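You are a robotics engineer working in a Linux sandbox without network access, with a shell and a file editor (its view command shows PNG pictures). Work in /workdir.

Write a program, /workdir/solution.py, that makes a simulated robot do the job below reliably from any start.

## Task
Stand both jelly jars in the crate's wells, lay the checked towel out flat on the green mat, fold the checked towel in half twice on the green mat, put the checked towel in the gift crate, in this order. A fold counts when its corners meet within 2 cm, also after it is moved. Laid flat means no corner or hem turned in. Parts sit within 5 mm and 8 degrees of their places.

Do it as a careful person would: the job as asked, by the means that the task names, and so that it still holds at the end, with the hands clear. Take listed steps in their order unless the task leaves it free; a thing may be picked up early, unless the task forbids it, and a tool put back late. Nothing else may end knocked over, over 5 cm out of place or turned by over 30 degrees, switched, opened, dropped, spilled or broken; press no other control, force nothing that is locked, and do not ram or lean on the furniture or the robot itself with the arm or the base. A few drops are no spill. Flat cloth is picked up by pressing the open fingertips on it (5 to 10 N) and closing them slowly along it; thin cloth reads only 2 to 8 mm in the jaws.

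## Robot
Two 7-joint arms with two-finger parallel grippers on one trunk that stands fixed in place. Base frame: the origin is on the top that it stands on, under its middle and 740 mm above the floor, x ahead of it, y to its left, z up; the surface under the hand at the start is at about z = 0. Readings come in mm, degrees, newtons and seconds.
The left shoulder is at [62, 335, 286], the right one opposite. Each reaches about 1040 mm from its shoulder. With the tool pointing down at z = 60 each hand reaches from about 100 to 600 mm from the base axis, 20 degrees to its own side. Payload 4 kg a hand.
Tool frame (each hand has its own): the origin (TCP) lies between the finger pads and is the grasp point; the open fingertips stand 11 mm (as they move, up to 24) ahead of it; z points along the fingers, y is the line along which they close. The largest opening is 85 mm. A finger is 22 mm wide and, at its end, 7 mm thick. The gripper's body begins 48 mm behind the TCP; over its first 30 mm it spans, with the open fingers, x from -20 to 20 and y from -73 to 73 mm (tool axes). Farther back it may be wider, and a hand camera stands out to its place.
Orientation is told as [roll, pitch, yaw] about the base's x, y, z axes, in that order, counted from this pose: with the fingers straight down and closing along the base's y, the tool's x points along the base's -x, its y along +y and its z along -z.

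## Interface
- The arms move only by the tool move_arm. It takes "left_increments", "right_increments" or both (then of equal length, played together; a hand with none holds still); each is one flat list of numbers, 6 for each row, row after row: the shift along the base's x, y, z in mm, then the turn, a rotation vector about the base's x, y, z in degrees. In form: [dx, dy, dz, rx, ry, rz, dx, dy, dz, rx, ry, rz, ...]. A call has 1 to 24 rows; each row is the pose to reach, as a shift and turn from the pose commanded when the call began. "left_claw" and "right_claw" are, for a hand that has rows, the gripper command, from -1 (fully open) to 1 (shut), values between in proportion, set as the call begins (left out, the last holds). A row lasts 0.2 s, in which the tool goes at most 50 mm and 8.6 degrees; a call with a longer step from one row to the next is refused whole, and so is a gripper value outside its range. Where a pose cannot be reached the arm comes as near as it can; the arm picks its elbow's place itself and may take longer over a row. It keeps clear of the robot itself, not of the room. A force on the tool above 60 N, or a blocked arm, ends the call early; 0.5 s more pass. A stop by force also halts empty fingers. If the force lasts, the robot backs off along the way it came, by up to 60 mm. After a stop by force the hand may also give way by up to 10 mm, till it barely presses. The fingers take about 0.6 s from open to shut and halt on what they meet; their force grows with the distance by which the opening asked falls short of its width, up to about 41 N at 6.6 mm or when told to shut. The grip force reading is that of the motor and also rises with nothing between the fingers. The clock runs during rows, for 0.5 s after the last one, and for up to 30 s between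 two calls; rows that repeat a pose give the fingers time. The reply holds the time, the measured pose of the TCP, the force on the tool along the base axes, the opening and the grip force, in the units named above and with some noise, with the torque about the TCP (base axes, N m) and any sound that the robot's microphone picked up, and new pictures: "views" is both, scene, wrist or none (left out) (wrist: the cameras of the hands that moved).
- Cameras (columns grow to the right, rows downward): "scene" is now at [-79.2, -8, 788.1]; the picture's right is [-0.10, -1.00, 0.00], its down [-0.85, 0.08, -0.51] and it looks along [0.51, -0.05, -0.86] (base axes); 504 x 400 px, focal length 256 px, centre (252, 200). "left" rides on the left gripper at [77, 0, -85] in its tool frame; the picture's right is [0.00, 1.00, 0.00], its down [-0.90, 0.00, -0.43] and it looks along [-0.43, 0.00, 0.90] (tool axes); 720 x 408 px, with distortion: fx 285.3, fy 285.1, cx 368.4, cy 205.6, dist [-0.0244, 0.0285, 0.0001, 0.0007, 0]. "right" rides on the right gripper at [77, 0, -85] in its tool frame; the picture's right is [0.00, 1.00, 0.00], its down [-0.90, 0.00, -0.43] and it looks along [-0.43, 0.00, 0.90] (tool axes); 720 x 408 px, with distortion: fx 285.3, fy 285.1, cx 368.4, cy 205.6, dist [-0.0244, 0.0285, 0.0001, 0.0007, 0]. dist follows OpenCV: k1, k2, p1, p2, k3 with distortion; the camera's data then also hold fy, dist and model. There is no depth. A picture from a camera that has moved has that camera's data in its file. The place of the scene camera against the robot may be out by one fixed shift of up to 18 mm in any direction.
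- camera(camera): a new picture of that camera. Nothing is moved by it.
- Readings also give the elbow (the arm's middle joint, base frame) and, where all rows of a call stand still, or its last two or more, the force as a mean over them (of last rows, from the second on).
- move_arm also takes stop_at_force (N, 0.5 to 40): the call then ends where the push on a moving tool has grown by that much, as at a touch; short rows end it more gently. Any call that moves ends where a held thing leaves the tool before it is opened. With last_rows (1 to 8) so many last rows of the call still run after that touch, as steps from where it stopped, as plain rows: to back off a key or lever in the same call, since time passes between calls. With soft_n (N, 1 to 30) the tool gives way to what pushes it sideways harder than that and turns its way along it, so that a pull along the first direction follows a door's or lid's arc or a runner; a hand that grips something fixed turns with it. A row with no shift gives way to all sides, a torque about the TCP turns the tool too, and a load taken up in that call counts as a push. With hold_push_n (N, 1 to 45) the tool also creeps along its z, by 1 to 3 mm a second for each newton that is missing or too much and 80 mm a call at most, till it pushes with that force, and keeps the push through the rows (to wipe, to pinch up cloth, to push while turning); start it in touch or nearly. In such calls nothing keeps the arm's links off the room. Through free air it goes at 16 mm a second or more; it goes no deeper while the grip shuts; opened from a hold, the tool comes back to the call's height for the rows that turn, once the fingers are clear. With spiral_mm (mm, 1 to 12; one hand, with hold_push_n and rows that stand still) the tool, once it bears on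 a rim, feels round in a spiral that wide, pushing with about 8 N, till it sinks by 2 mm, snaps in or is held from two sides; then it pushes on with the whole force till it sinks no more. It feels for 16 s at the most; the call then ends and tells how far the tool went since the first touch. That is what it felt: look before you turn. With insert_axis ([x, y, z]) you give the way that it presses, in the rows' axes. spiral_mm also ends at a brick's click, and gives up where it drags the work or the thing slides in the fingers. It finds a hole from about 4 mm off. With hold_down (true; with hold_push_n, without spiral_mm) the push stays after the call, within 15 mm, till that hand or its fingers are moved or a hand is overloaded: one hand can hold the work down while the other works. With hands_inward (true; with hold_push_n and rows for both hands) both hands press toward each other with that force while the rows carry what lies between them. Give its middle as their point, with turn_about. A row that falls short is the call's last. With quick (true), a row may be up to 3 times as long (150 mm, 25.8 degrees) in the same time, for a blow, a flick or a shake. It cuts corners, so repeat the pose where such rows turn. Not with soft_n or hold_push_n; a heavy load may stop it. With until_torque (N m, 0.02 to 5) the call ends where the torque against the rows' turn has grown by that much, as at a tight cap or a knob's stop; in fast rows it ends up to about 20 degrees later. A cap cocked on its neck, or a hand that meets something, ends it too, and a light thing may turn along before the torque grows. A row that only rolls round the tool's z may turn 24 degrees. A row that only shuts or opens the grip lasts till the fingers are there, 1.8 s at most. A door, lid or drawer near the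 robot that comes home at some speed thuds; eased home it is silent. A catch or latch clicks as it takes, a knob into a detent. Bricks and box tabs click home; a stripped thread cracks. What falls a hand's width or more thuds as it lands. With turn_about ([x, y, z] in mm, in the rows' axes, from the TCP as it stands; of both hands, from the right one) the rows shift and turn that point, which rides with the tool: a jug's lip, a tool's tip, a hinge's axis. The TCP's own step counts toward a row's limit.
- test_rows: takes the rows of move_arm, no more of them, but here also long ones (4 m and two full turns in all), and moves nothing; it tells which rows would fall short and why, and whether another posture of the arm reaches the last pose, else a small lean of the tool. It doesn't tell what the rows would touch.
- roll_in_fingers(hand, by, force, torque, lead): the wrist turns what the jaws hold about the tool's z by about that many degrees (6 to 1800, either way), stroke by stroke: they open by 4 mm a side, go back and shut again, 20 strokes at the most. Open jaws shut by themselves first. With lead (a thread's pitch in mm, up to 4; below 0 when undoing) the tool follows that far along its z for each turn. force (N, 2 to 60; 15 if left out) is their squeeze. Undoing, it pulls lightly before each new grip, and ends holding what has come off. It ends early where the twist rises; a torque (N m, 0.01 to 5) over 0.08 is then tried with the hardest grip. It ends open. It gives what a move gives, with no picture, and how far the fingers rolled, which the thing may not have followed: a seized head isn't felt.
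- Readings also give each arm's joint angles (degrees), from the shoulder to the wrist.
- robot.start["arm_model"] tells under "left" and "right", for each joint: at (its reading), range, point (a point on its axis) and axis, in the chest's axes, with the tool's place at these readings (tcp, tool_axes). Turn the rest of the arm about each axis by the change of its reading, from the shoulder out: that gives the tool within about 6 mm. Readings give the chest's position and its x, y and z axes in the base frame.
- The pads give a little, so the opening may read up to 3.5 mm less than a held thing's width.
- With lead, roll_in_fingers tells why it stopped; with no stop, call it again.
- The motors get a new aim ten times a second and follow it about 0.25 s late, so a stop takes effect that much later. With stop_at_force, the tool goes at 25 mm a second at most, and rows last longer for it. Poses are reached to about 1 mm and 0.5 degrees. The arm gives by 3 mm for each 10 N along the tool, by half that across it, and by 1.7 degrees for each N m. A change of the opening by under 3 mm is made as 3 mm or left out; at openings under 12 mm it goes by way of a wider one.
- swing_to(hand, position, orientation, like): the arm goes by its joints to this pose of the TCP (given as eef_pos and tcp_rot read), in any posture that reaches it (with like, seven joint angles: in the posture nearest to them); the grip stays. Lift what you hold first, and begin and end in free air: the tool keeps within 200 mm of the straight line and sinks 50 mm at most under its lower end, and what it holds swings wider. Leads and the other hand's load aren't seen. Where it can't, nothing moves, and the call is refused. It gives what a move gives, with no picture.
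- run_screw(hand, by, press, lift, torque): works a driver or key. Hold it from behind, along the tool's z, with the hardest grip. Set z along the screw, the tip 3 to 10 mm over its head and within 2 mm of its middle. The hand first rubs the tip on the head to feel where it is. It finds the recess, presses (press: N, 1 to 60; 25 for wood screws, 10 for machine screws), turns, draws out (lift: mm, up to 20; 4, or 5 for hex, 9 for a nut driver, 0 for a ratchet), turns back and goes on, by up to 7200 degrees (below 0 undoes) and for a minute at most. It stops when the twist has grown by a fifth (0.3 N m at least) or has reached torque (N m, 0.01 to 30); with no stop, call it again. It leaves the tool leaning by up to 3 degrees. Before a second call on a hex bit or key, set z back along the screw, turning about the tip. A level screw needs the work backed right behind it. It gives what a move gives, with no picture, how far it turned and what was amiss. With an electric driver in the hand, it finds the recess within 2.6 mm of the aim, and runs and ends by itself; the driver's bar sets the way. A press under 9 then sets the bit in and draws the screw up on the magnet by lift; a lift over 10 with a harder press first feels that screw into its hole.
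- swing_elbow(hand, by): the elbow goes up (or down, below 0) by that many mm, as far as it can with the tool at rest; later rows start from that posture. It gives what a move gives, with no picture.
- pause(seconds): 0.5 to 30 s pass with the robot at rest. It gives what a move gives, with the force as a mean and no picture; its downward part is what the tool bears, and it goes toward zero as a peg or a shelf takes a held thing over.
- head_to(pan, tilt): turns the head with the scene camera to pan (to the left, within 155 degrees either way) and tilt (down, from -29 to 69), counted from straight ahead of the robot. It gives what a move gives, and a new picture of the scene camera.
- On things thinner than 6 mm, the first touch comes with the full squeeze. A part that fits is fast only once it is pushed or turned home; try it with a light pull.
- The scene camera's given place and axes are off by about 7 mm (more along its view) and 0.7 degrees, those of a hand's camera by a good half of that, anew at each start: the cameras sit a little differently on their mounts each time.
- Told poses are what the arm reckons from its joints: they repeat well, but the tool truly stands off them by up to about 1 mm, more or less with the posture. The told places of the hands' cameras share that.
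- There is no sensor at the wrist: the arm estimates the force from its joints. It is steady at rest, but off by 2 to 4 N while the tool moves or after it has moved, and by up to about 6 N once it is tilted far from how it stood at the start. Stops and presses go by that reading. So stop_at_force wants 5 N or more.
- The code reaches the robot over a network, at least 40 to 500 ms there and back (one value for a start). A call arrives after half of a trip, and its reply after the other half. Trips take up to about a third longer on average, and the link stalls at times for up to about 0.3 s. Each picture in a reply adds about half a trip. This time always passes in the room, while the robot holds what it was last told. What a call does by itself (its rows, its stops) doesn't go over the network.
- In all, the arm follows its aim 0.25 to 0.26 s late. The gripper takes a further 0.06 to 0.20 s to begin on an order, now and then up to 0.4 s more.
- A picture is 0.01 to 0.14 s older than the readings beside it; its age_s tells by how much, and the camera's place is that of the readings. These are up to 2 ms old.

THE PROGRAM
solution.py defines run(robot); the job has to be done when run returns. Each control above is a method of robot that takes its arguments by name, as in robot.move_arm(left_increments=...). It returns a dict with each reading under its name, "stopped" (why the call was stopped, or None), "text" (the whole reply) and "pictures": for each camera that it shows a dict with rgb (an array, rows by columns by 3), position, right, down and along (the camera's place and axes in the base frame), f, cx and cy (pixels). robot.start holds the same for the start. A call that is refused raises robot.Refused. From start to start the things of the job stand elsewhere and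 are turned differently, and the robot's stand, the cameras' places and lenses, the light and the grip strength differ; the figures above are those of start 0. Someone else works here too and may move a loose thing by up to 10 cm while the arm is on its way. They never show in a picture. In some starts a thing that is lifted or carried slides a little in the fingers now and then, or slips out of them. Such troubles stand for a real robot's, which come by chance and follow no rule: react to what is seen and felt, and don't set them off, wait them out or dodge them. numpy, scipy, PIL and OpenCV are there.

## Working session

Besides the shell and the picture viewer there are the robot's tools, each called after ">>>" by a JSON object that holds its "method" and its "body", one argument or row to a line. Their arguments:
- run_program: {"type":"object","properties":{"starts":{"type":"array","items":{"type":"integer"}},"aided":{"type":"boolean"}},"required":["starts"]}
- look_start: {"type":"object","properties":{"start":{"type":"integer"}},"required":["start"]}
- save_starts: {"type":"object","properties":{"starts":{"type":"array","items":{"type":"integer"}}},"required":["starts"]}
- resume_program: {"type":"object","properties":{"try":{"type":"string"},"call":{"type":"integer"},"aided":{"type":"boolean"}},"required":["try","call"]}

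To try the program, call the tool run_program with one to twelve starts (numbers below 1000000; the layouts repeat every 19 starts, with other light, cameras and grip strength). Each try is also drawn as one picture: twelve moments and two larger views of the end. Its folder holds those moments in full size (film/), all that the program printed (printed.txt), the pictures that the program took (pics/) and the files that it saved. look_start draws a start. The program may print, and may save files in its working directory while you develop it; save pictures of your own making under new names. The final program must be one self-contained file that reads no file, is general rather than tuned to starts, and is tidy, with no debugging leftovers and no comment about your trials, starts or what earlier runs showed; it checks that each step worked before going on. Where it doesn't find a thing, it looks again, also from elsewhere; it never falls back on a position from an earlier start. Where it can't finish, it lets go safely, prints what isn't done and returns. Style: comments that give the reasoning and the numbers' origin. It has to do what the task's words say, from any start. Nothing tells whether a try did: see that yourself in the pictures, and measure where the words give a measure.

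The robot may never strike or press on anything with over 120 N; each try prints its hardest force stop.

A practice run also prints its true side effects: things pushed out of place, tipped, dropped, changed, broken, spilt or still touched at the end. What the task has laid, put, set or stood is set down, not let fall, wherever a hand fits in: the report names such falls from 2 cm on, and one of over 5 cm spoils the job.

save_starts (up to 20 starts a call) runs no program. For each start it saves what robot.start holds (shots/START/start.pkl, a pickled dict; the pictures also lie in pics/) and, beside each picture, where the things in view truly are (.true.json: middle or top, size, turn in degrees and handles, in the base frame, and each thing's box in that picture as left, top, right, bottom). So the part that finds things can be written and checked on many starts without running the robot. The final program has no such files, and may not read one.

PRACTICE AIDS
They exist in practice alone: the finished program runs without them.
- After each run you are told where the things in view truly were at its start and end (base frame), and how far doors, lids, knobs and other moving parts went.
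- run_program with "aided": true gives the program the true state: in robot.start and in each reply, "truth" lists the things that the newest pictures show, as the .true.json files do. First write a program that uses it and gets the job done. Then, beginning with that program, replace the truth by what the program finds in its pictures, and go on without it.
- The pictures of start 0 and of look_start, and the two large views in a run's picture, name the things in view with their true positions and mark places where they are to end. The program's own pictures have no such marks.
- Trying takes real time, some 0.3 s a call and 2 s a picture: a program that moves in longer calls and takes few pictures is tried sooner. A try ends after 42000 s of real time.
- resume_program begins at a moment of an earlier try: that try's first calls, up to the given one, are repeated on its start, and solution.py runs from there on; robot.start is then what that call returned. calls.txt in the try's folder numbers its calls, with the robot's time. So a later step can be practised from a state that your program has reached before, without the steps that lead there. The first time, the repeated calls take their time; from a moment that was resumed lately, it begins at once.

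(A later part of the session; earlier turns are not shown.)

```bash
cd /workdir && cat src/20_towel.py
```

```text
# ---------------------------------------------------------------- the towel

class Towel:
    """The towel's outline in one view, and which stretches of it are hems."""

    STEP = 2.0  # spacing of the outline's points

    def __init__(self, view, centre, z, keep_out=()):
        plan = self.plan = Plan(view, np.subtract(centre, (400, 420)), np.add(centre, (400, 420)),
                                z, 1.25)
        self.dye = blur(log_ratio(plan.rgb, 0, 2), 0.8)
        self.mask = self.segment(keep_out)
        self.area = self.mask.sum() * plan.step ** 2
        if self.area > 0:
            self.trace()

    def segment(self, keep_out):
        """The dark checks show as dots of dye that nothing else on the table has.
        All three shades are equally bright in the red channel, so the region is
        grown from the dots up to the strongest edge in that channel."""
        plan, px = self.plan, 1 / self.plan.step
        free = plan.seen.copy()
        for pose, size in keep_out:
            free &= ~plan.inside(pose, size)
        yellow = blur(log_ratio(plan.rgb, 1, 2), 2 * px)
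        dots = cv2.morphologyEx(yellow, cv2.MORPH_TOPHAT, disc(15 * px)) > 0.25
        dots &= free & (log_ratio(plan.rgb, 0, 1) > 0.2) & (plan.rgb[..., 0] > 60)
        dots = cv2.morphologyEx(dots.astype(np.uint8), cv2.MORPH_OPEN, disc(2 * px))
        groups, count = ndimage.label(ndimage.distance_transform_edt(1 - dots) < 24 * px)
        if dots.sum() < 600 * px * px:
            return np.zeros_like(free)
        sizes = [ndimage.label(dots * (groups == k + 1))[1] for k in range(count)]
        dots = dots * (groups == np.argmax(sizes) + 1)
        away = ndimage.distance_transform_edt(1 - dots) * plan.step
        red = blur(plan.rgb[..., 0], 1)
        bright = red / (blur(red * dots, 20 * px) / (blur(dots, 20 * px) + 1e-6) + 1)
        # Overexposed orange turns yellow-green, but the mat is far darker.
        green = (blur(share(plan.rgb, MAT.mix), 1) > MAT.contrast) & (bright < 0.75)
        grey = (away > 35) & (away < 80) & free & ~green
        cast = np.percentile(self.dye[grey], 30) if grey.sum() > 500 else 0.0
        warm = (self.dye > cast + 0.3) & (bright > 0.7) & (away < 28) & ~green & free
        cool = (self.dye < cast + 0.08) & (bright < 0.9)
        seeds = np.zeros(free.shape, np.int32)
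        seeds[cv2.erode((green | cool | (bright < 0.4)).astype(np.uint8), disc(1)) > 0] = 1
        seeds[away > 34] = 1
        seeds[cv2.erode(warm.astype(np.uint8), disc(2)) > 0] = 2
        # What is out of sight seeds neither side, and its black border lets nothing through.
        relief = np.repeat((red * free).astype(np.uint8)[..., None], 3, -1)
        grown = (cv2.watershed(relief, seeds * free) == 2) & free
        grown = cv2.morphologyEx(grown.astype(np.uint8), cv2.MORPH_CLOSE, disc(3))
        parts, count = ndimage.label(cv2.morphologyEx(grown, cv2.MORPH_OPEN, disc(2)))
        if count == 0:
            return np.zeros_like(free)
        return ndimage.binary_fill_holes(parts == np.bincount(parts.ravel())[1:].argmax() + 1)

    def trace(self):
        plan = self.plan
        contour = max(cv2.findContours(self.mask.astype(np.uint8), cv2.RETR_EXTERNAL,
                                       cv2.CHAIN_APPROX_NONE)[0], key=len)
        if cv2.contourArea(contour, True) < 0:
            contour = contour[::-1]
        line = ndimage.gaussian_filter1d(plan.low + contour[:, 0] * plan.step, 1.5, 0, mode="wrap")
        along = np.r_[0, np.cumsum(dist(line, np.roll(line, -1, 0)))]
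        even = np.arange(0, along[-1], self.STEP)
        line = np.stack([np.interp(even, along[:-1], c, period=along[-1]) for c in line.T], -1)
        self.tangent = unit(np.roll(line, -6, 0) - np.roll(line, 6, 0))
        inward = left_of(self.tangent)
        # The mask ends one pixel short of the edge.
        self.line = line - plan.step * inward
        self.cut = plan.read(plan.seen, self.line - 5 * inward) < 0.5

        # Beside a hem the stripes run parallel to the outline, and a dyed stripe
        # begins right at the hem or half a period in. Folds cut the checks anywhere.
        depth = np.arange(3, 3 + PERIOD, 1.5)
        strip = np.minimum(plan.read(self.dye, self.line[:, None] + depth[:, None] * inward[:, None]), 1.6)
        strip -= strip.mean(1, keepdims=True)
        span = int(PERIOD / self.STEP)
        wave = ndimage.uniform_filter1d(strip @ np.exp(-2j * np.pi * depth / PERIOD), span, mode="wrap")
        power = ndimage.uniform_filter1d((strip ** 2).sum(1), span, mode="wrap")
        wave *= np.exp(2j * np.pi * HEM_PHASE / PERIOD) / np.sqrt(power * len(depth) / 2 + 1e-6)
        self.wave = wave
        self.hem = np.where(self.cut, 0, wave.real - 0.5 * np.sign(wave.real) * np.minimum(
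            np.abs(wave.imag), 2 * np.abs(wave.real)))

    def stretch(self, index, start, end):
        """Indices of the outline from `start` to `end` mm past a point (before it if negative)."""
        steps = np.arange(abs(start), abs(end), self.STEP) / self.STEP
        return (index + np.sign(end) * steps).astype(int) % len(self.line)

    def tips(self):
        """The places where the outline turns outward sharply."""
        line = self.line
        back, on = unit(np.roll(line, 12, 0) - line), unit(np.roll(line, -12, 0) - line)
        turn = np.degrees(np.arctan2((left_of(-back) * on).sum(1), (-back * on).sum(1)))
        peaks = (turn > 35) & (turn == ndimage.maximum_filter1d(turn, 35, mode="wrap"))
        found = [self.tip_at(i) for i in np.flatnonzero(peaks) if not self.cut[i]]
        found.sort(key=lambda tip: -tip.quality)
        return [tip for i, tip in enumerate(found)
                if all(dist(tip.point, better.point) > 30 for better in found[:i])]

    def tip_at(self, index):
        """A tip is a corner of the towel where two hems meet at a right angle. The
        hems are also tried further out, past a curled or turned-in end."""
        point = self.line[index]
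        near = self.plan.xy[self.mask]
        tip = Tip(point, unit(near[dist(near, point) < 55].mean(0) - point))
        for start, end, worth in ((10, 64, 1.0), (35, 95, 0.8), (60, 120, 0.6)):
            sides = [self.stretch(index, sign * start, sign * end) for sign in (1, -1)]
            lines = [fit_line(self.line[side]) for side in sides]
            hems = np.array([direction for _, direction in lines])
            hemlike = min(abs(self.hem[side[7:]].mean()) for side in sides)
            if hemlike < 0.55 or left_of(hems[0]) @ hems[1] < np.cos(np.radians(20)):
                continue
            corner = crossing(*lines)
            gap = dist(self.line, corner).min()
            quality = worth * np.clip((40 - gap) / 34, 0, 1)
            if quality > tip.quality:
                tip = Tip(corner, unit(hems.sum(0)), hems, quality, gap)
        return tip

    def hem_ends(self):
        """Points 16 mm short of where a hem leaves the outline; gaps of 20 mm are bridged."""
        found = []
        for sign in (1, -1):
            hem = ndimage.maximum_filter1d(sign * self.hem > 0.55, 11, mode="wrap")
            hem = ndimage.minimum_filter1d(hem, 11 + 16, mode="wrap")
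            found += [Tip(self.line[i], left_of(self.tangent[i]))
                      for i in np.flatnonzero(hem != np.roll(hem, 1))]
        return found

    def hem_between(self, a, b):
        """How much of the straight way from a to b has a hem beside it."""
        along = unit(b - a)
        local = (self.line - a) @ np.array([along, left_of(along)]).T
        beside = (local[:, 0] > 0) & (local[:, 0] < dist(a, b)) & (np.abs(local[:, 1]) < 35)
        beside &= np.abs(self.tangent @ along) > 0.9
        return abs(self.hem[beside & (np.abs(self.hem) > 0.55)].sum()) * self.STEP

    def beside(self, a, b, band):
        """Which points of the outline run along the straight way from a to b."""
        local = local_to(np.r_[a, bearing(b - a)], self.line)
        return (np.abs(local[:, 1]) < band) & (self.tangent @ unit(b - a) > 0.8)

    def quad(self):
        """The corners of an outline with four sides, in the order near right, far right,
        far left, near left. A side may be bowed, so in the end only its parts near a corner count."""
        corners = cv2.boxPoints(cv2.minAreaRect(self.line.astype(np.float32))).astype(float)
        middle = corners.mean(0)
        corners = np.array(sorted(corners, key=lambda c: bearing(c - middle)))
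        for band, reach in ((25, np.inf), (25, 130), (8, 110)):
            fitted = []
            for k, corner in enumerate(corners):
                lines = []
                for a, b in ((corners[k - 1], corner), (corner, corners[k - 3])):
                    side = self.beside(a, b, band) & (dist(self.line, corner) < reach)
                    lines.append(fit_line(self.line[side]) if side.sum() > 10 else (a, unit(b - a)))
                fitted.append(crossing(*lines))
            corners = np.array(fitted)
        return corners

    def hemmed(self):
        """The least share that any of the four sides has of one and the same hem; a side
        that is turned in cuts the checks elsewhere. The corners blur the last 30 mm."""
        corners, shares = self.quad(), []
        for a, b in zip(corners, np.roll(corners, -1, 0)):
            local = local_to(np.r_[a, bearing(b - a)], self.line)
            hem = self.hem[(np.abs(local - (dist(a, b) / 2, 0)) < (dist(a, b) / 2 - 30, 40)).all(1)]
            shares.append(max((hem > 0.3).sum(), (hem < -0.3).sum()) / max(len(hem), 1))
        return min(shares)

    def halfway(self, a, b, inset):
        """The point `inset` inside the side from corner a to corner b that halves the cloth.
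        The checks are centred on the towel, so it is on the nearest edge of a stripe,
        even where a ruffled end makes the outline's middle a few mm out."""
        along = unit(b - a)
        point = (a + b) / 2 + 25 * left_of(along)
        run, band = np.arange(-PERIOD, PERIOD, 1.0), np.arange(-9, 9, 2.0)
        strip = self.plan.read(self.dye, point + run[:, None, None] * along + band[:, None] * left_of(along))
        strip = np.minimum(strip, 1.6).mean(1)
        dyed = np.angle((strip - strip.mean()) @ np.exp(2j * np.pi * run / PERIOD)) * PERIOD / (2 * np.pi)
        return self.inside_edge(point + (dyed % (PERIOD / 2) - PERIOD / 4) * along, left_of(along), inset)

    def inside_edge(self, point, inward, inset):
        """The point, moved along `inward` to lie `inset` inside the outline a finger's width around."""
        local = local_to(np.r_[point, bearing(inward)], self.line)
        edge = (np.abs(local[:, 1]) < 14) & (np.abs(local[:, 0]) < 60)
        if not edge.any():
            raise Setback("the towel's edge is not straight")
        return point + (np.percentile(local[edge, 0], 25) + inset) * inward

    def corner_frame(self, number):
        """A corner of the quad, and the ways from it along the long and the short side."""
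        corners = self.quad()
        return corners[number], unit(corners[[3 - number, number ^ 1]] - corners[number])

    def stripes(self, corner, ways):
        """The two sets of stripes near a corner: the direction across each, and how
        far from the corner the middle of a dyed stripe lies, give or take whole periods."""
        offsets = self.plan.xy - corner
        weight = np.maximum(1 - (dist(offsets, 56 * ways.sum(0)) / 48) ** 2, 0)
        near = weight > 0
        dye = np.minimum(self.dye[near], 1.6)
        dye = weight[near] * (dye - np.average(dye, weights=weight[near]))
        normals, depths = [], []
        for way in ways:
            trials = heading(bearing(way) + np.arange(-12, 12.1, 0.5)).T
            waves = dye @ np.exp(2j * np.pi / PERIOD * offsets[near] @ trials.T)
            best = np.abs(waves).argmax()
            normals.append(trials[best])
            depths.append(np.angle(waves[best]) * PERIOD / (2 * np.pi))
        return np.array(normals), np.array(depths)

    def first_stripes(self, number):
        """Which of the two possible depths the first dyed stripes have at a corner of the flat towel."""
        _, depths = self.stripes(*self.corner_frame(number))
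        return STRIPE_DEPTHS + PERIOD / 2 * np.round((depths - STRIPE_DEPTHS) / (PERIOD / 2))

    def top_corner(self, number, first_stripes):
        """Where the top layer's own corner lies. Against the layers below its edge
        hardly shows, but its checks tell, if it is at most 28 mm inside the outline."""
        corner, ways = self.corner_frame(number)
        normals, depths = self.stripes(corner, ways)
        return corner + np.linalg.solve(normals, (depths - first_stripes + 8) % PERIOD - 8)


class Tip:
    """A point of the outline; `quality` runs from 0 for a mere fold to 1 for a
    corner of the towel that lies flat, and `gap` is how much of a corner is missing."""

    def __init__(self, point, inward, hems=(), quality=0.0, gap=0.0):
        self.point, self.inward, self.hems, self.quality, self.gap = point, inward, hems, quality, gap

    def hem_towards(self, other):
        """The hem that runs from this corner to another point, if one does."""
        along = unit(other.point - self.point)
        return next((hem for hem in self.hems if hem @ along > np.cos(np.radians(20))), None)


def fit_line(points):
    """A point on the line through the points and its direction, from first to last."""
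    fit = cv2.fitLine(points.astype(np.float32), cv2.DIST_L1, 0, 0.01, 0.01).ravel().astype(float)
    return fit[2:], fit[:2] * (1 if fit[:2] @ (points[-1] - points[0]) >= 0 else -1)


def crossing(first, second):
    (a, u), (b, v) = first, second
    return a + u * ((b - a) @ left_of(v)) / (u @ left_of(v) + 1e-9)


def ranked_pairs(towel):
    """Pairs of places to hold the towel up by, the most promising first.

    Held by two corners of a hem it hangs flat. Held by one corner and a point
    on one of its hems, that corner's other hem hangs straight and offers two
    corners next time. Held by any two far points, it trails a corner. A hem
    that is not in sight all the way may have a flap on it, which stays draped over it."""
    pairs = []
    for a, b in itertools.combinations(towel.tips() + towel.hem_ends(), 2):
        span = dist(a.point, b.point)
        if span < 190:
            continue
        ends = [p.quality * (p.hem_towards(q) is not None) for p, q in ((a, b), (b, a))]
        if span > TOWEL_LONG + 25:
            ends = [0, 0]
        long = span > TOWEL_SHORT + 35
        uncovered = min(towel.hem_between(a.point, b.point) / (0.85 * span - 25), 1) ** 2
        worth = max(ends) * (800 if long else 400) + min(ends) * (400 if span > TOWEL_SHORT - 35 else 100)
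        score = span * (0.8 + 0.6 * uncovered) + worth * (0.3 + 0.7 * uncovered)
        pairs.append((score, a, b))
    return sorted(pairs, key=lambda pair: -pair[0])
```

```bash
cd /workdir && cat src/30_arms.py src/40_bench.py
```

```text
# ---------------------------------------------------------------- moving the arms

def hand_pose(xy, z, yaw, lean=(0, 0)):
    """A pose is the place of the shut fingertips, the hand's yaw, and how far the
    wrist leans from upright towards x and y. The fingers close across the yaw's heading."""
    return np.array([xy[0], xy[1], z, yaw, lean[0], lean[1]], float)


def shifted(pose, by=(0, 0), z=None):
    return hand_pose(pose[:2] + by, pose[2] if z is None else z, pose[3], pose[4:])


def tool_frame(pose):
    lean = Rotation.from_rotvec([-pose[5], pose[4], 0], degrees=True)
    axes = (lean * Rotation.from_euler("z", pose[3], degrees=True)).as_matrix() @ FINGERS_DOWN
    return pose[:3] - FINGER * axes[:, 2], axes


def camera_pose(xy, z, yaw, pitch):
    """The pose that puts a hand's camera at a place; at CAMERA_TILT it looks straight down."""
    pose = hand_pose((0, 0), 0, yaw, pitch * heading(yaw))
    tcp, axes = tool_frame(pose)
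    pose[:3] = np.r_[xy, z] - tcp - axes @ CAMERA
    return pose


def wrist_offset(hand, pose):
    """The way from the shoulder to the wrist, whose length the elbow limits."""
    lean = np.radians(np.hypot(*pose[4:]))
    up = np.r_[np.sin(lean) * unit(pose[4:]), np.cos(lean)]
    return pose[:3] + (FINGER + WRIST) * up - (62, 335 * SIDE[hand], 286)


def in_reach(hand, pose, margin=6):
    span = np.linalg.norm(wrist_offset(hand, pose))
    return NEAREST + margin < span < FARTHEST - margin


def leaned_into_reach(hand, pose):
    pose = pose.copy()
    while not in_reach(hand, pose, 0) and np.hypot(*pose[4:]) < 55:
        offset = wrist_offset(hand, pose)
        step = unit(offset[:2]) * (0.5 if np.linalg.norm(offset) < 2 * NEAREST else -0.5)
        pose[4:] += step
        if step @ offset[:2] < 0 and np.linalg.norm(offset[:2]) < 50:
            break
    return pose


def level_pose(hand, xy, z, yaw):
    """The most upright pose in reach that keeps both fingertips level, or None.
    Leaning far towards the camera's side would lower the camera onto the table."""
    for lean in sorted(range(-24 - int(z / 2.5), 46), key=abs):
        pose = hand_pose(xy, z, yaw, lean * heading(yaw))
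        if in_reach(hand, pose):
            return pose
    return None


def gap_between(poses):
    """The room between the two hands, each taken as the balls of HAND_HULL."""
    left, right = (tcp + HAND_HULL[:, :3] @ axes.T for tcp, axes in map(tool_frame, poses.values()))
    return (dist(left[:, None], right) - HAND_HULL[:, 3:] - HAND_HULL[:, 3]).min()


def subdivided(ways, step, turn):
    """Waypoints (hands by points by 6) with points put in between, in step for all hands."""
    points = [ways[:, 0]]
    for a, b in zip(np.moveaxis(ways[:, :-1], 1, 0), np.moveaxis(ways[:, 1:], 1, 0)):
        angle = np.abs(b[:, 3] - a[:, 3]) + dist(a[:, 4:], b[:, 4:])
        count = int(max(dist(a[:, :3], b[:, :3]).max() / step, angle.max() / turn)) + 1
        points += list(np.linspace(a, b, count + 1)[1:])
    return np.stack(points, 1)


def increments(frames, origin):
    """Rows for the robot. Turns are counted on past half a circle, so that the
    way from row to row is the short one."""
    rows, last = [], np.zeros(3)
    for tcp, axes in frames:
        turn = Rotation.from_matrix(axes @ origin[1].T).as_rotvec(degrees=True)
        last = min(turn, turn - 360 * unit(turn), key=lambda option: dist(option, last))
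        rows += [*(tcp - origin[0]), *last]
    return [float(value) for value in rows]


HAND_HULL = np.array([(0, 0, z, 48) for z in range(-90, -340, -40)]
                     + [(0, y, -55, 25) for y in (-42, 0, 42)] + [(75, 0, -95, 30)], float)
ELBOW_OUT = {"left": [-10, 25, -45, 90, 18, 75, 55], "right": [-45, 25, -50, 90, 22, 75, 55]}


class Arms:
    """Moves the hands along paths: a dict that gives a list of poses for each hand."""

    def __init__(self, robot):
        self.robot, self.reading = robot, robot.start

    def frame(self, hand):
        turn = Rotation.from_euler("xyz", self.reading[hand + "_tcp_rot"], degrees=True)
        return np.array(self.reading[hand + "_eef_pos"], float), turn.as_matrix() @ FINGERS_DOWN

    def pose(self, hand):
        tcp, axes = self.frame(hand)
        tip, up = tcp + FINGER * axes[:, 2], -axes[:, 2]
        lean = unit(up[:2]) * np.degrees(np.arccos(min(up[2], 1)))
        upright = Rotation.from_rotvec([lean[1], -lean[0], 0], degrees=True).apply(-axes[:, 0])
        return hand_pose(tip, tip[2], wrapped(bearing(upright), 130 * SIDE[hand]), lean)

    def width(self, hand):
        return self.reading[hand + "_grip_width"]

    def force(self, hand):
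        return self.reading[hand + "_contact_force"][2]

    def rows(self, paths, step, turn):
        """The poses of each hand row by row, leaned where the arm needs it."""
        count = max(map(len, paths.values())) + 1
        ways = [[self.pose(hand), *path] for hand, path in paths.items()]
        ways = subdivided(np.array([way + way[-1:] * (count - len(way)) for way in ways]), step, turn)
        for hand, way in zip(paths, ways):
            way[1:] = np.reshape([leaned_into_reach(hand, pose) for pose in way[1:]], (-1, 6))
        return dict(zip(paths, subdivided(ways, step, turn)[:, 1:]))

    def can_follow(self, paths):
        step = 120
        while max(map(len, (rows := self.rows(paths, step, step / 2)).values())) > 24:
            step *= 1.3
        try:
            reply = self.robot.test_rows(**{
                hand + "_increments": increments(map(tool_frame, way), self.frame(hand))
                for hand, way in rows.items()})
        except self.robot.Refused:
            return False
        return "fall short" not in reply["text"]

    def move(self, paths, openings=None, step=45, rest=0, views=None, **options):
        """Follow the paths, at most `step` mm a row, then stand for `rest` rows. The
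        openings are set at the outset. Returns False where a guarded move is stopped."""
        rows = self.rows({hand: path or [self.pose(hand)] for hand, path in paths.items()}, step, 8.2)
        frames = {hand: [tool_frame(pose) for pose in [*way, *way[-1:].repeat(rest, 0)]]
                  for hand, way in rows.items()}
        origins = {hand: self.frame(hand) for hand in paths}
        for hand, opening in (openings or {}).items():
            options[hand + "_claw"] = 1 - 2 * opening / OPEN
        count = max(map(len, frames.values()))
        for first in range(0, count, 24):
            for hand, way in frames.items():
                options[hand + "_increments"] = increments(way[first:first + 24], origins[hand])
                origins[hand] = way[first:first + 24][-1]
            if views and first + 24 >= count:
                options["views"] = views
            self.reading = self.robot.move_arm(**options)
            if self.reading["stopped"] and not ("hold_push_n" in options and "left the tool" in self.reading["stopped"]):
                if "stop_at_force" in options:
                    return False
                raise Setback(self.reading["stopped"])
        if "hold_push_n" not in options:
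            for hand, way in rows.items():
                # The first move after a press ends a few mm off in height.
                if (np.abs(self.pose(hand) - way[-1]) > (8, 8, 15, 6, 6, 6)).any():
                    raise Setback(f"the {hand} hand fell short")
        return True

    def press(self, hands, force, **options):
        """Creep down until each hand bears on what is below it. The push outlasts the call."""
        for _ in range(3):
            self.move(dict.fromkeys(hands, []), rest=5, hold_push_n=force, **options)
            if all(self.force(hand) > force - 2 for hand in hands):
                return

    def try_move(self, *args, **options):
        """For the way out of a setback, where a further stop is no reason to stay."""
        try:
            return self.move(*args, **options)
        except (Setback, self.robot.Refused):
            return False

    def swing(self, hand, pose):
        """Go to a pose with the elbow up and outward. Rows let it drift, in the end
        into the other arm's way or round behind the shoulder."""
        tcp, axes = tool_frame(pose)
        turn = Rotation.from_matrix(axes @ FINGERS_DOWN).as_euler("xyz", degrees=True)
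        drift = np.subtract(self.reading[hand + "_joint angles"], ELBOW_OUT[hand])[:3]
        if dist(tcp, self.frame(hand)[0]) > 10 or np.abs(drift).max() > 30:
            try:
                self.reading = self.robot.swing_to(hand=hand, position=tcp.tolist(),
                                                   orientation=turn.tolist(), like=ELBOW_OUT[hand])
            except self.robot.Refused:
                self.try_move(self.over({hand: pose}))

    def over(self, poses):
        """Paths that rise clear of jars and cloth, cross over and come down to the poses."""
        paths = {}
        for hand, pose in poses.items():
            start, end = (shifted(p, z=max(p[2], TRAVEL)) for p in (self.pose(hand), pose))
            # The turn is over before the hands come close to each other.
            paths[hand] = [start, np.r_[0.3 * start[:3] + 0.7 * end[:3], end[3:]], end, pose]
        return paths


# ---------------------------------------------------------------- looking around

class Bench:
    """What is known of the table: the poses of mat and crate and the cameras' errors."""

    def __init__(self, arms):
        self.arms = arms
        self.mounts = {hand: np.zeros(6) for hand in HANDS}
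        self.boxes, self.edge = {}, None

    @property
    def mat(self):
        return self.boxes[MAT]

    @property
    def crate(self):
        return self.boxes[CRATE]

    def view(self, camera):
        return View(self.arms.reading["pictures"][camera], camera, self.mounts.get(camera, np.zeros(6)))

    def look(self, poses):
        arms, openings = self.arms, dict.fromkeys(poses, OPEN)
        if not arms.try_move(arms.over(poses), openings, rest=1, views="wrist"):
            self.park()
            arms.move(arms.over(poses), openings, rest=1, views="wrist")
        return {hand: self.view(hand) for hand in poses}

    def parked(self, hand):
        """A pose high over the hand's own side, out of the other one's way and sight."""
        y = self.mat[1] + 130 if MAT in self.boxes else 0
        return hand_pose((420, y + 290 * SIDE[hand]), 260, 90 * SIDE[hand])

    def aside(self):
        """A pose of the left hand that leaves the crate to the right one."""
        return hand_pose(self.crate[:2] + (130, 340), 300, 90)

    def park(self):
        for hand in HANDS:
            self.arms.swing(hand, self.parked(hand))

    def search(self, hand):
        """Views of a hand's half of the table from ever new places."""
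        other, = set(HANDS) - {hand}
        for x, y in ((330, 280), (540, 280), (540, 40), (330, 40), (330, 480), (520, 480)):
            eye = camera_pose((x, y * SIDE[hand]), 430, 90 * SIDE[hand], 10)
            yield self.look({hand: eye, other: self.parked(other)})[hand]

    def find(self, kind, views, hand):
        """Take a box's pose from the first view in which its outline fits, looking on if need be."""
        for view in itertools.chain(views, self.search(hand)):
            if kind in self.boxes and self.refit(kind, self.boxes[kind], view):
                return
            if self.refit(kind, find_box(view, kind), view):
                return
        raise Setback("the mat or the crate is nowhere to be seen")

    def refit(self, kind, guess, view):
        # Outline points are 8 mm apart, so this asks for 10 cm of edge in each direction.
        fresh = {kind: guess}
        if guess is None or fit_boxes([view], fresh)[kind] < 12:
            return False
        self.boxes.update(fresh)
        return True

    def survey(self):
        """Find mat and crate, then see each from the opposite side to correct the cameras."""
        self.park()
        views = self.look({hand: camera_pose((390, 270 * SIDE[hand]), 470, 0, 22) for hand in HANDS})
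        self.find(MAT, [views["right"], views["left"]], "right")
        self.find(CRATE, [views["left"], views["right"]], "left")
        again = self.look({"left": camera_pose(self.crate[:2] + (150, 10), 380, 180, 8),
                           "right": camera_pose(self.mat[:2] + (170, -60), 380, -180, 8)})
        fitting = fit_boxes([*views.values(), *again.values()], self.boxes, self.mounts)
        self.find_edge([again["right"], views["right"]])
        note("survey", list(fitting.values()), self.mat, self.crate, self.mounts, self.edge)

    def find_edge(self, views):
        """Where, across the mat, the table ends on the right: its grey gives way to the brown floor."""
        guess = -MAT.size[1] / 2 - 48
        points = placed(self.mat, [(x, guess) for x in range(0, 190, 8)])
        outward = np.tile(heading(self.mat[2] - 90), (len(points), 1))
        for view in itertools.chain(views, self.search("right")):
            shift, good = find_steps(view, (-1, 0, 1), points, outward, 0, 36, 0.1)
            if good.sum() > 10 and np.subtract(*np.percentile(shift[good], (75, 25))) < 3:
                self.edge = guess - np.median(shift[good])
                return
        raise Setback("the table's edge is nowhere to be seen")

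    def look_at_crate(self):
        """A view of the crate, which is found anew in it, as it may have been moved."""
        eye = camera_pose(placed(self.crate, (150, 60)), 420, 180, 12)
        view = self.look({"left": eye, "right": self.parked("right")})["left"]
        self.find(CRATE, [view], "left")
        return view

    def clear_of_crate(self, pose):
        """Whether fingertips, gripper body and camera stay off the crate and its jars."""
        tcp, axes = tool_frame(pose)
        hull = [(0, y, FINGER) for y in (-30, 30)] + [(0, y, -48) for y in (-73, 73)]
        hull += [(CAMERA[0] + 15, y, CAMERA[2] + 15) for y in (-45, 0, 45)]
        points = tcp + np.array(hull) @ axes.T
        local = local_to(self.crate, points[:, :2])
        on_crate = (np.abs(local) < CRATE.size / 2 + 18).all(1) & (points[:, 2] < CRATE.height + 12)
        on_jar = (dist(local[:, None], WELLS).min(1) < JAR_RADIUS + 25) & (points[:, 2] < JAR_HEIGHT + 20)
        return not (on_crate | on_jar).any()

    def framing(self, hand, points):
        """The lowest camera pose that shows the points between the picture's top and the fingers."""
        options = []
        for turn, pitch in itertools.product((0, 90, 180), (26, 20, 12, 4, -4)):
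            yaw = turn * SIDE[hand]
            local = local_to(np.array([0, 0, yaw]), points)
            low, high = local.min(0), local.max(0)
            top, bottom = np.tan(np.radians(np.array([-34, 6.5]) + CAMERA_TILT - pitch))
            height = max((high - low)[0] / (bottom - top), (high - low)[1] / 2.1, 340)
            place = placed(np.array([0, 0, yaw]), (low[0] - top * height, (low + high)[1] / 2))
            pose = camera_pose(place, height, yaw, pitch)
            cost = height + 0.4 * abs(yaw - self.arms.pose(hand)[3]) + 1.5 * (26 - pitch)
            cramped = wrist_offset(hand, pose)[0] < 80 or not in_reach(hand, pose)
            options.append((cost + 1000 * cramped, len(options), pose))
        for _, _, pose in sorted(options):
            if self.arms.can_follow(self.arms.over({hand: pose, "left": self.parked("left")})):
                return pose
        raise Setback("no camera can be brought over the towel")

    def towel_in(self, view, centre, z):
        """The crate's wood and the floor beside the table have much the towel's colour."""
        floor = np.r_[placed(self.mat, (0, self.edge - 500)), self.mat[2]], (2000, 1000)
        return Towel(view, centre, z, [(self.crate, CRATE.size + 24), floor])

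    def look_at_towel(self, expected, z=3.0):
        """The towel, whole, where the points `expected` say or wherever else it lies."""
        elsewhere = self.search("right")
        for _ in range(8):
            if expected is None:
                view, centre = next(elsewhere, None), self.mat[:2] + (150, 0)
                if view is None:
                    break
            else:
                view = self.look({"right": self.framing("right", expected),
                                  "left": self.parked("left")})["right"]
                centre = np.mean(expected, 0)
            towel = self.towel_in(view, centre, z)
            if towel.area < 0.05 * TOWEL_LONG * TOWEL_SHORT:
                expected = None
            elif towel.cut.any() or expected is None:
                beyond = towel.line - left_of(towel.tangent) * np.where(towel.cut, 70, 25)[:, None]
                expected = beyond
            else:
                self.park()
                return towel
        raise Setback("the towel is nowhere to be seen whole")
```

```bash
cd /workdir && cat src/50_jars.py src/60_cloth.py
```

```text
# ---------------------------------------------------------------- the jars

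class Jars:
    """Stands the jars in the wells with the left hand."""

    def __init__(self, bench):
        self.bench, self.arms = bench, bench.arms

    def lids_in(self, view, z=JAR_HEIGHT):
        return find_lids(view, *WORK_AREA, z)

    def take_stock(self):
        """The numbers of the wells that have no jar in them, and the loose jars' places."""
        bench = self.bench
        first = bench.look_at_crate()
        wells = placed(bench.crate, WELLS)
        seated = self.lids_in(first, JAR_HEIGHT + CRATE_FLOOR)
        # A jar has 3 mm of play in its well; one that stands on the rim seems far further off.
        empty = [i for i, well in enumerate(wells) if all(dist(well, lid) > 7 for lid in seated)]
        filled = np.delete(wells, empty, 0)
        loose = []
        for view in itertools.chain([first], bench.search("left") if empty else []):
            loose += [lid for lid in self.lids_in(view)
                      if all(dist(lid, known) > 30 for known in [*filled, *loose])]
            if len(loose) >= len(empty):
                break
        return empty, loose

    def stand_both(self):
        for _ in range(7):
            empty, loose = self.take_stock()
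            if not empty:
                return
            if not loose:
                break
            wells = placed(self.bench.crate, WELLS)
            jar = min(loose, key=lambda place: dist(place, wells[empty[0]]))
            others = [p for p in loose if p is not jar] + list(np.delete(wells, empty, 0))
            try:
                self.pick(jar, others)
                self.seat(empty[0], others)
            except Setback as setback:
                print("Trying a jar again:", setback)
            self.let_go()
        raise Setback("a jar is not in its well")

    def grasp_pose(self, jar, others):
        """The hand faces the shoulder unless that brings a finger close to another jar."""
        facing = 180 + bearing(jar - (62, 335))
        options = []
        for yaw in (facing + np.array([0, -30, 30, -60, 60, -90, 90])).clip(40, 250):
            pose = level_pose("left", jar, JAR_GRASP, yaw)
            fingers = jar + np.outer([-55, 55], left_of(heading(yaw)))
            room = min([dist(fingers, other).min() for other in others] + [JAR_RADIUS + 35])
            if pose is not None:
                # It is the pads, not the leaning fingers' tips, that go round the jar's axis.
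                pose[:2] += jar - tool_frame(pose)[0][:2]
                options.append((np.hypot(*pose[4:]) / 4 - room, len(options), pose))
        if not options:
            raise Setback("a jar is out of reach")
        return min(options)[2]

    def pick(self, jar, others):
        """Come down over the jar by stages and look at each, as it may have been moved."""
        arms = self.arms
        # The open tips stand 12 mm short of the shut ones, so at `close` they are 16 mm over the lid.
        high, near, close = 260, 160, JAR_HEIGHT + 4
        height, dazzled = near, False
        for _ in range(9):
            pose = shifted(self.grasp_pose(jar, others), z=height)
            arms.move({"left": [pose]} if height == close else arms.over({"left": pose}),
                      {"left": OPEN}, rest=1, views="wrist")
            lids = [lid for lid in self.lids_in(self.bench.view("left")) if dist(lid, jar) < 125
                    and all(dist(lid, other) > 25 for other in others)]
            if not lids:
                if height == high:
                    break
                # From close by, glare can hide the lid; the next look tells if it is still there.
                height, dazzled = (near, True) if height == close else (high, dazzled)
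                continue
            lid = min(lids, key=lambda place: dist(place, jar))
            moved, jar = dist(lid, jar), lid
            if moved < 8 and (height == close or dazzled):
                return self.grasp(self.grasp_pose(jar, others))
            height = close if moved < 25 else near
        raise Setback("the jar is not where it was seen")

    def grasp(self, pose):
        self.arms.move({"left": [shifted(pose, z=JAR_HEIGHT + 2)]})
        if not self.arms.move({"left": [pose]}, stop_at_force=12):
            raise Setback("the fingers met something on the way down")
        self.arms.move({"left": []}, {"left": 0}, rest=3)
        self.check_grip()

    def holds(self):
        return abs(self.arms.width("left") - 2 * JAR_RADIUS) < 7

    def check_grip(self):
        if not self.holds():
            raise Setback("the jar is not between the fingers")

    def seat(self, number, others):
        arms, bench = self.arms, self.bench
        start, width = arms.pose("left"), arms.width("left")
        well = placed(bench.crate, WELLS[number])
        way = np.linspace(start[:2], well, 40)
        crowded = any(dist(way, other).min() < 75 for other in others)
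        clearance = (JAR_HEIGHT + CRATE_FLOOR if crowded else CRATE.height) + JAR_SLIDE

        def above(place, z):
            # The lean is kept, in the hand's own frame, so that the jar stays upright.
            turn = 180 + bench.crate[2] - start[3]
            pivot = np.array([0, 0, turn])
            grip = placed(pivot, start[:2] - tool_frame(start)[0][:2])
            return hand_pose(place + grip, start[2] + z, start[3] + turn, placed(pivot, start[4:]))

        arms.move({"left": [shifted(start, z=start[2] + clearance)]}, step=30)
        self.check_grip()
        arms.move({"left": [above(well, clearance)]}, step=25)
        # The jaws centre the jar across the well, but along the fingers it may sit askew.
        for nudge in (0, -3.5, 3.5):
            self.check_grip()
            aim = well + nudge * heading(bench.crate[2])
            arms.move({"left": [above(aim, CRATE.height + JAR_SLIDE)]}, rest=1)
            arms.move({"left": [above(aim, CRATE_FLOOR - 8)]}, step=8, stop_at_force=8)
            # The jar is narrower at the top, so the jaws tell when it has slid down in them.
            slid = arms.width("left") < width - 1.5
            if arms.pose("left")[2] - start[2] < CRATE.height - (3 if slid else 17):
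                return
            arms.move({"left": [above(aim, CRATE.height + JAR_SLIDE)]})
        arms.move({"left": [above(well, clearance), shifted(start, z=start[2] + clearance)]}, step=25)
        raise Setback("the jar does not go into its well")

    def let_go(self):
        """Stand a jar that is still held on whatever is below it, open, and rise."""
        arms = self.arms
        if self.holds() and arms.pose("left")[2] > JAR_GRASP + CRATE_FLOOR + 3:
            arms.try_move({"left": [shifted(arms.pose("left"), z=JAR_GRASP - 4)]}, step=8, stop_at_force=8)
        arms.try_move({"left": []}, {"left": 78}, rest=2)
        arms.try_move({"left": [shifted(arms.pose("left"), z=TRAVEL)]})
# ---------------------------------------------------------------- handling the towel

class Grip:
    """A pinch: the fingers come down `opening` apart round `centre`, in line with
    `inward`. The outer finger does the travelling, so that the rest of the towel
    stays as it lies, and the pinch ends where the inner finger came down."""

    def __init__(self, centre, inward, opening, slide=None):
        self.centre, self.inward, self.opening = centre, unit(inward), opening
        self.slide = opening / 2 if slide is None else slide
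        self.point = centre + self.inward * self.slide

    def yaws(self, hand, turn=0):
        """The yaws that close along this grip and leave the wrist room to turn."""
        yaws = wrapped(bearing(self.inward) + np.array([-90, 90]), 130 * SIDE[hand])
        return [yaw for yaw in yaws
                if all(-12 <= angle * SIDE[hand] <= 285 for angle in (yaw, yaw + turn))]


def corner_grip(corner, along, across, kind):
    a, c, angle, opening, slide = kind
    along, across = unit(along), unit(across)
    x, y = heading(angle)
    return Grip(corner + a * along + c * across, x * along + y * across, opening, slide)


def tip_grip(tip, other):
    if tip.quality < 0.3:
        return Grip(tip.point + 34 * tip.inward, tip.inward, 48, 0)
    along, across = sorted(tip.hems, key=lambda hem: -hem @ (other.point - tip.point))
    return corner_grip(tip.point + max(tip.gap - 5, 0) * tip.inward, along, across, V["grip"])


def touching(pose, by=0.0):
    """The pose with the fingers' lower edge `by` mm over the mat."""
    return shifted(pose, z=MAT.height + by + 11 * np.sin(np.radians(np.hypot(*pose[4:]))))


def near_hem(mat):
    """Where the near hem is to lie along the mat: far enough out for the right hand
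    to work beside its own arm's foot, near enough for the far hem to be on the mat."""
    return max(-125.0, 118 - mat[0])


class Lay:
    """The plan for lifting the towel by two tips and laying it out.

    It is laid further out than its place on the mat, where both hands can get
    at any part of it, and from where it can be slid home."""

    def __init__(self, bench, towel, tips):
        self.mat = bench.mat
        left, right = tips["left"], tips["right"]
        self.grips = {"left": tip_grip(left, right), "right": tip_grip(right, left)}
        chord = self.grips["right"].point - self.grips["left"].point
        self.span = np.linalg.norm(chord)
        self.turn = wrapped(self.mat[2] - 90 - bearing(chord))
        self.inset = np.mean([abs((self.grips[h].point - tips[h].point) @ left_of(unit(chord)))
                              for h in HANDS])
        length = dist(left.point, right.point)
        corners = [p.quality > 0.3 and p.hem_towards(q) is not None for p, q in ((left, right), (right, left))]
        self.drop = TOWEL_SHORT if length > TOWEL_SHORT + 35 else TOWEL_LONG
        side = TOWEL_LONG + TOWEL_SHORT - self.drop
        whole = all(corners) and length > TOWEL_SHORT - 35
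        self.widest = min(self.span + side - length + 20 if whole else TOWEL_LONG, TOWEL_LONG)
        self.leftmost = 200 if corners[0] else 165
        # Laid with the body trailing on the side where it lay, the held hem ends
        # the same way up as it was pinched, and unfolds when the fingers open.
        middle = (left.point + right.point) / 2
        ahead = (towel.plan.xy[towel.mask].mean(0) - middle) @ left_of(chord) > 0
        hemmed = any(corners) or towel.hem_between(left.point, right.point) > 0.4 * length
        self.way = -1 if ahead and hemmed else 1
        self.finishing = whole and self.drop == TOWEL_SHORT and self.way > 0

    def options(self):
        """Pairs of pinch poses, the least awkward first."""
        options = []
        for yaws in itertools.product(*(self.grips[hand].yaws(hand, self.turn) for hand in HANDS)):
            poses = {hand: level_pose(hand, self.grips[hand].centre, 0, yaw)
                     for hand, yaw in zip(HANDS, yaws)}
            self.yaws = {hand: yaw + self.turn for hand, yaw in zip(HANDS, yaws)}
            ends = self.ends(self.span + 20)
            every = [*poses.values(), *ends.values()]
            if any(pose is None for pose in every):
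                continue
            if min(map(gap_between, (poses, self.pinched(poses), self.held(0, 0, self.span)))) > 10:
                cost = sum(np.hypot(*pose[4:]) + 0.1 * abs(abs(pose[3]) - 120) for pose in every)
                options.append((cost + 0.5 * abs(self.turn), poses))
        return options

    def pinched(self, poses):
        return {hand: shifted(pose, self.grips[hand].point - pose[:2]) for hand, pose in poses.items()}

    def held(self, x, z, span, middle=None):
        """The hands' poses with the towel held across the mat, x from its middle."""
        if middle is None:
            middle = FOLD_MIDDLE if self.drop == TOWEL_SHORT else max(self.leftmost - span / 2, FOLD_MIDDLE)
        return {hand: hand_pose(placed(self.mat, (x, middle + SIDE[hand] * span / 2)), z, self.yaws[hand])
                for hand in HANDS}

    def near(self):
        """Where along the mat the near edge is to come to lie."""
        return (300 if self.drop == TOWEL_SHORT else 255) - self.mat[0]

    def stations(self):
        """Where along the mat the hands set out and where they end. They go further
        than the towel is long, so that its lower end is dragged straight."""
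        if self.way < 0:
            return min(self.near() + self.drop + 100, 690 - self.mat[0]), self.near() + self.inset
        return 175 - self.mat[0], self.near() + self.drop - self.inset

    def hanging(self):
        return self.drop - self.inset + 35

    def lifting(self, poses):
        """Up, then over to the start, turning as one rigid pair."""
        goal = self.held(self.stations()[0], self.hanging(), self.span, FOLD_MIDDLE)
        start, end = (np.mean([pair[hand][:2] for hand in HANDS], 0) for pair in (poses, goal))
        paths = {}
        for hand, pose in poses.items():
            paths[hand] = [shifted(pose, z=60)]
            for part in (0.25, 0.5, 0.75, 1):
                pivot = np.r_[start + part * (end - start), part * self.turn]
                paths[hand].append(hand_pose(
                    placed(pivot, pose[:2] - start), 60 + np.sin(part * np.pi / 2) * (goal[hand][2] - 60),
                    pose[3] + part * self.turn, pose[4:] * (1 - part)))
        return paths

    def ends(self, span):
        return {hand: level_pose(hand, pose[:2], 0, pose[3])
                for hand, pose in self.held(self.stations()[1], 0, span).items()}

    def laying(self, span):
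        """A shallow first leg sweeps the bottom hem back as it lands, then 45 degrees
        down lay the cloth without slack."""
        start, end = self.stations()
        paths = {}
        for hand, last in self.ends(span).items():
            if last is None:
                last = leaned_into_reach(hand, self.held(end, 0, span)[hand])
            legs = ((start, self.hanging()), (start + 0.3 * (end - start), self.hanging() - 75),
                    (end - self.way * 25, 32))
            paths[hand] = [self.held(x, z, span)[hand] for x, z in legs]
            paths[hand][-1][4:] = last[4:]
            paths[hand] += [shifted(touching(last, 20), self.way * 6 * heading(self.mat[2])),
                            touching(last, 5)]
        return paths


class Cloth:
    """Spreads, folds and stows the towel."""

    def __init__(self, bench):
        self.bench, self.arms = bench, bench.arms
        self.tried = []

    def holds(self, hands):
        return all(self.arms.width(hand) > 1 for hand in hands)

    def pinch(self, grips, poses):
        """Press the open fingertips on the cloth, close them, and lift a little."""
        arms = self.arms
        arms.move(arms.over({hand: shifted(pose, z=70) for hand, pose in poses.items()}),
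                  {hand: grip.opening for hand, grip in grips.items()})
        missing = list(grips)
        for deeper in (0, 7):
            arms.move({hand: [shifted(touching(poses[hand], 5), deeper * grips[hand].inward)]
                       for hand in missing}, {hand: grips[hand].opening for hand in missing}, step=35)
            arms.press(missing, PRESS)
            arms.move({hand: [shifted(arms.pose(hand), grips[hand].slide * grips[hand].inward)]
                       for hand in missing}, step=10, hold_push_n=PRESS)
            arms.move(dict.fromkeys(missing, []), dict.fromkeys(missing, 0), rest=3, hold_push_n=PRESS)
            for _ in missing:
                # The call ends early if the cloth slips from one of the hands.
                if arms.try_move({hand: [shifted(arms.pose(hand), z=28)] for hand in missing}, step=15):
                    break
            missing = [hand for hand in grips if not self.holds([hand])]
            if not missing:
                return
        raise Setback("the fingers shut on nothing")

    def smooth_out(self, grips, turn):
        """Undo a pinch the way it was made: press down and open along the cloth."""
        arms = self.arms
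        arms.move(dict.fromkeys(grips, []), rest=3, hold_push_n=PRESS - 2)
        arms.move({hand: [shifted(arms.pose(hand), placed(np.array([0, 0, turn]), -grip.slide * grip.inward))]
                   for hand, grip in grips.items()},
                  {hand: grip.opening + 6 for hand, grip in grips.items()}, step=10, rest=2,
                  hold_push_n=PRESS - 2)
        arms.move({hand: [shifted(arms.pose(hand), z=60)] for hand in grips}, step=30, views=DEV_VIEWS)

    def choose_lay(self, towel, anew):
        """The most promising lay that the arms can follow, and the poses for its pinches. A
        lay leaves the held side across the mat, so to begin `anew` is to take a side along it."""
        options = []
        pairs = [(score, a, b) for score, a, b in ranked_pairs(towel) if not any(
            dist(np.sort([a.point, b.point], 0), failed).max() < 25 for failed in self.tried)]
        if anew:
            pairs = [(score, a, b) for score, a, b in pairs
                     if abs(unit(b.point - a.point) @ heading(self.bench.mat[2])) > 0.8] or pairs
        for score, a, b in pairs[:16]:
            for pair in ((a, b), (b, a)):
                lay = Lay(self.bench, towel, dict(zip(HANDS, pair)))
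                options += [(0.6 * cost - score - 300 * lay.finishing, lay, poses, pair) for cost, poses in lay.options()
                            if all(map(self.bench.clear_of_crate, poses.values()))]
        for cost, lay, poses, (a, b) in sorted(options, key=lambda option: option[0])[:30]:
            lay.yaws = {hand: pose[3] + lay.turn for hand, pose in poses.items()}
            ok = self.arms.can_follow(joined(self.arms.over(poses), lay.lifting(lay.pinched(poses)), lay.laying(lay.span + 20)))
            note("option", round(-cost), a.point.round(), round(a.quality, 1), b.point.round(), round(b.quality, 1), "turn", round(lay.turn), "way", str(lay.way) + "F" * int(lay.finishing),
                 "drop", lay.drop, "yaws", [round(p[3]) for p in poses.values()], ok)
            if ok:
                self.tried.append(np.sort([a.point, b.point], 0))
                return lay, poses
        return None, None

    def lay_out(self, towel, anew):
        """Lift the towel by the best two tips, pull it taut and lay it out. Returns
        points round the place where it should now lie."""
        arms = self.arms
        lay, poses = self.choose_lay(towel, anew)
        if lay is None:
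            return self.drag_to_mat(towel)
        self.pinch(lay.grips, poses)
        now = {hand: arms.pose(hand) for hand in HANDS}
        lay.span = dist(now["left"][:2], now["right"][:2])
        arms.move(lay.lifting(now))
        apart = unit(arms.pose("left")[:2] - arms.pose("right")[:2]) * max(lay.widest - lay.span, 4) / 2
        arms.move({hand: [shifted(arms.pose(hand), SIDE[hand] * apart)] for hand in HANDS},
                  step=5, stop_at_force=TAUT, views=DEV_SCENE)
        if not self.holds(HANDS):
            raise Setback("the towel slipped from the fingers")
        span = max(dist(arms.pose("left")[:2], arms.pose("right")[:2]) - 5, lay.span)
        note("span", lay.span, span, lay.widest)
        if span > TOWEL_SHORT + 20:
            lay.drop = min(lay.drop, TOWEL_SHORT)
        arms.move(lay.laying(span), step=35)
        self.smooth_out(lay.grips, lay.turn)
        self.tried.clear()
        sides = (-250, 260) if span > 300 else (-100 - span / 2, 260)
        return placed(lay.mat, [(lay.near() + x, y) for x in (-35, lay.drop + 20) for y in sides])

    def drag_to_mat(self, towel):
        """Where two hands cannot get at the towel, one draws it out over the mat."""
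        arms, bench = self.arms, self.bench
        middle = towel.line.mean(0)
        for tip in sorted(towel.tips(), key=lambda tip: -dist(tip.point, middle) - 300 * tip.quality):
            grip = Grip(tip.point + 34 * tip.inward, tip.inward, 48, 0)
            if any(dist(tip.point, failed).max() < 25 for failed in self.tried):
                continue
            for hand in HANDS[::-1]:
                for yaw in grip.yaws(hand):
                    pose = level_pose(hand, grip.centre, 0, yaw)
                    if pose is None or not bench.clear_of_crate(pose):
                        continue
                    if arms.can_follow(joined(arms.over({hand: pose}), self.trailing(hand, pose))):
                        self.tried.append(np.array([tip.point] * 2))
                        self.pinch({hand: grip}, {hand: pose})
                        return self.trail(hand)
        self.tried.clear()
        raise Setback("no part of the towel is in reach")

    def trailing(self, hand, pose):
        """The way of one hand that lays the towel down in a line along the middle of the mat."""
        y = self.bench.mat[1] + 60
        return {hand: [shifted(pose, z=max(pose[2], 300)), hand_pose((260, y), 420, pose[3]),
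                       hand_pose((640, y), 30, pose[3])]}

    def trail(self, hand):
        arms = self.arms
        other, = set(HANDS) - {hand}
        arms.move(arms.over({other: self.bench.parked(other)}))
        arms.move(self.trailing(hand, arms.pose(hand)), step=35)
        arms.move({hand: []}, {hand: 45}, rest=2)
        return [(x, self.bench.mat[1] + y) for x in (200, 680) for y in (-120, 240)]

    def can_slide(self, towel):
        """Whether the towel is all but flat, with a good long hem facing the robot and room to go."""
        right, _, _, left = local_to(self.bench.mat, towel.quad())
        good = [tip for tip in towel.tips() if tip.quality > 0.7]
        return (towel.area > 0.86 * TOWEL_LONG * TOWEL_SHORT and abs(dist(left, right) - TOWEL_LONG) < 20
                and abs(bearing(left - right) - 90) < 15 and abs(left[1] + right[1]) / 2 < 70
                and near_hem(self.bench.mat) + 60 < min(left[0], right[0]) and max(left[0], right[0]) < 130
                and all(any(dist(tip.point, corner) < 15 for tip in good) for corner in towel.quad()[[0, 3]]))

    def slide_home(self, towel):
        """A pinch leaves the hem that it held tucked under. Fingertips pressed on the opposite hem
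        slide the towel to its place, which rolls the tuck out, and they leave no mark themselves."""
        arms, mat = self.arms, self.bench.mat
        right, _, _, left = towel.quad()
        start = np.r_[(left + right) / 2, bearing(left - right) - 90]
        goal = np.r_[placed(mat, (near_hem(mat), FOLD_MIDDLE)), mat[2]]
        spots = {hand: (30, SIDE[hand] * (dist(left, right) / 2 - 38)) for hand in HANDS}
        ends = level_pair({hand: placed(goal, spots[hand]) for hand in HANDS}, 0,
                          {hand: 40 * SIDE[hand] for hand in HANDS})
        poses = {hand: hand_pose(placed(start, spots[hand]), 0, end[3], end[4:]) for hand, end in ends.items()}
        arms.move(arms.over({hand: shifted(pose, z=70) for hand, pose in poses.items()}), dict.fromkeys(HANDS, 20))
        arms.move({hand: [touching(pose, 5)] for hand, pose in poses.items()}, step=35)
        # What a hand reads before it touches is missing from its press. It gives 0.3 mm a newton.
        deeper = {hand: 0.5 + 0.3 * np.clip(arms.force(hand), 0, 5) for hand in HANDS}
        arms.press(HANDS, PRESS + 1)
        arms.move({hand: [shifted(end, z=arms.pose(hand)[2] - deeper[hand])] for hand, end in ends.items()},
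                  step=10, views=DEV_VIEWS)
        arms.move({hand: [shifted(arms.pose(hand), z=60)] for hand in HANDS}, step=30)
        return placed(goal, [(x, y) for x in (-30, TOWEL_SHORT + 25) for y in (-250, 250)])

    def misfit(self, towel, size):
        """How far the outline is from a rectangle of this size that lies along the
        mat's sides: the worst error of a side, and the most that a corner lacks."""
        corners = towel.quad()
        sides = dist(corners, np.roll(corners, -1, 0))
        lacking = [dist(towel.line, corner).min() for corner in corners]
        note("quad", corners.round().tolist(), "sides", sides, "lacking", np.array(lacking),
             "area", round(towel.area / size[0] / size[1], 3))
        return np.abs(sides - np.tile(size, 2)).max(), max(lacking)

    def lies_flat(self, towel):
        sides, corner = self.misfit(towel, (TOWEL_SHORT, TOWEL_LONG))
        on_mat = (np.abs(local_to(self.bench.mat, towel.quad())) < MAT.size / 2 + 2).all()
        if sides > 12 or corner > 12.5 or not on_mat or towel.hemmed() < 0.95:
            return False
        # A ripple takes the checks along with the corner; a turned-in corner falls short of them.
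        gaps = [dist(towel.line, towel.top_corner(k, towel.first_stripes(k))).min() for k in range(4)]
        note("gaps", np.array(gaps))
        return max(gaps) < 11.5

    def spread(self, expected):
        """Lay the towel out until it is flat on the mat. A fold that runs straight down
        from the hands can survive any number of lays, so without progress another side is taken."""
        best, idle = 0, 0
        for _ in range(V["lays"]):
            towel = self.bench.look_at_towel(expected)
            note("towel", towel)
            if self.lies_flat(towel):
                return towel
            best, idle = (towel.area, 0) if towel.area > 1.03 * best else (best, idle + 1)
            try:
                if self.can_slide(towel):
                    expected = self.slide_home(towel)
                else:
                    anew = idle >= 3
                    if anew: note("anew")
                    best = 0 if anew else best
                    expected = self.lay_out(towel, anew)
            except Setback as setback:
                print("Trying the towel again:", setback)
                expected, best = self.let_go() or towel.line, 0
        raise Setback("the towel does not lie flat")

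    def let_go(self):
        """Lay down whatever cloth is held, away from the table's edges, open, and rise."""
        arms, expected = self.arms, None
        poses = {hand: arms.pose(hand) for hand in HANDS if 1 < arms.width(hand) < 15}
        try:
            if len(poses) == 1 and min(pose[2] for pose in poses.values()) > 60:
                expected = self.trail(*poses)
            elif poses and min(pose[2] for pose in poses.values()) > 60:
                arms.move(joined(carried(poses, np.array([520, self.bench.mat[1] + FOLD_MIDDLE]), 0, 30)), step=35)
        except (Setback, arms.robot.Refused) as setback:
            print("Letting go here:", setback)
        if poses:
            arms.try_move(dict.fromkeys(poses, []), dict.fromkeys(poses, 45), rest=2)
        arms.try_move({hand: [shifted(arms.pose(hand), z=max(arms.pose(hand)[2], TRAVEL))] for hand in HANDS})
        self.bench.park()
        return expected
```

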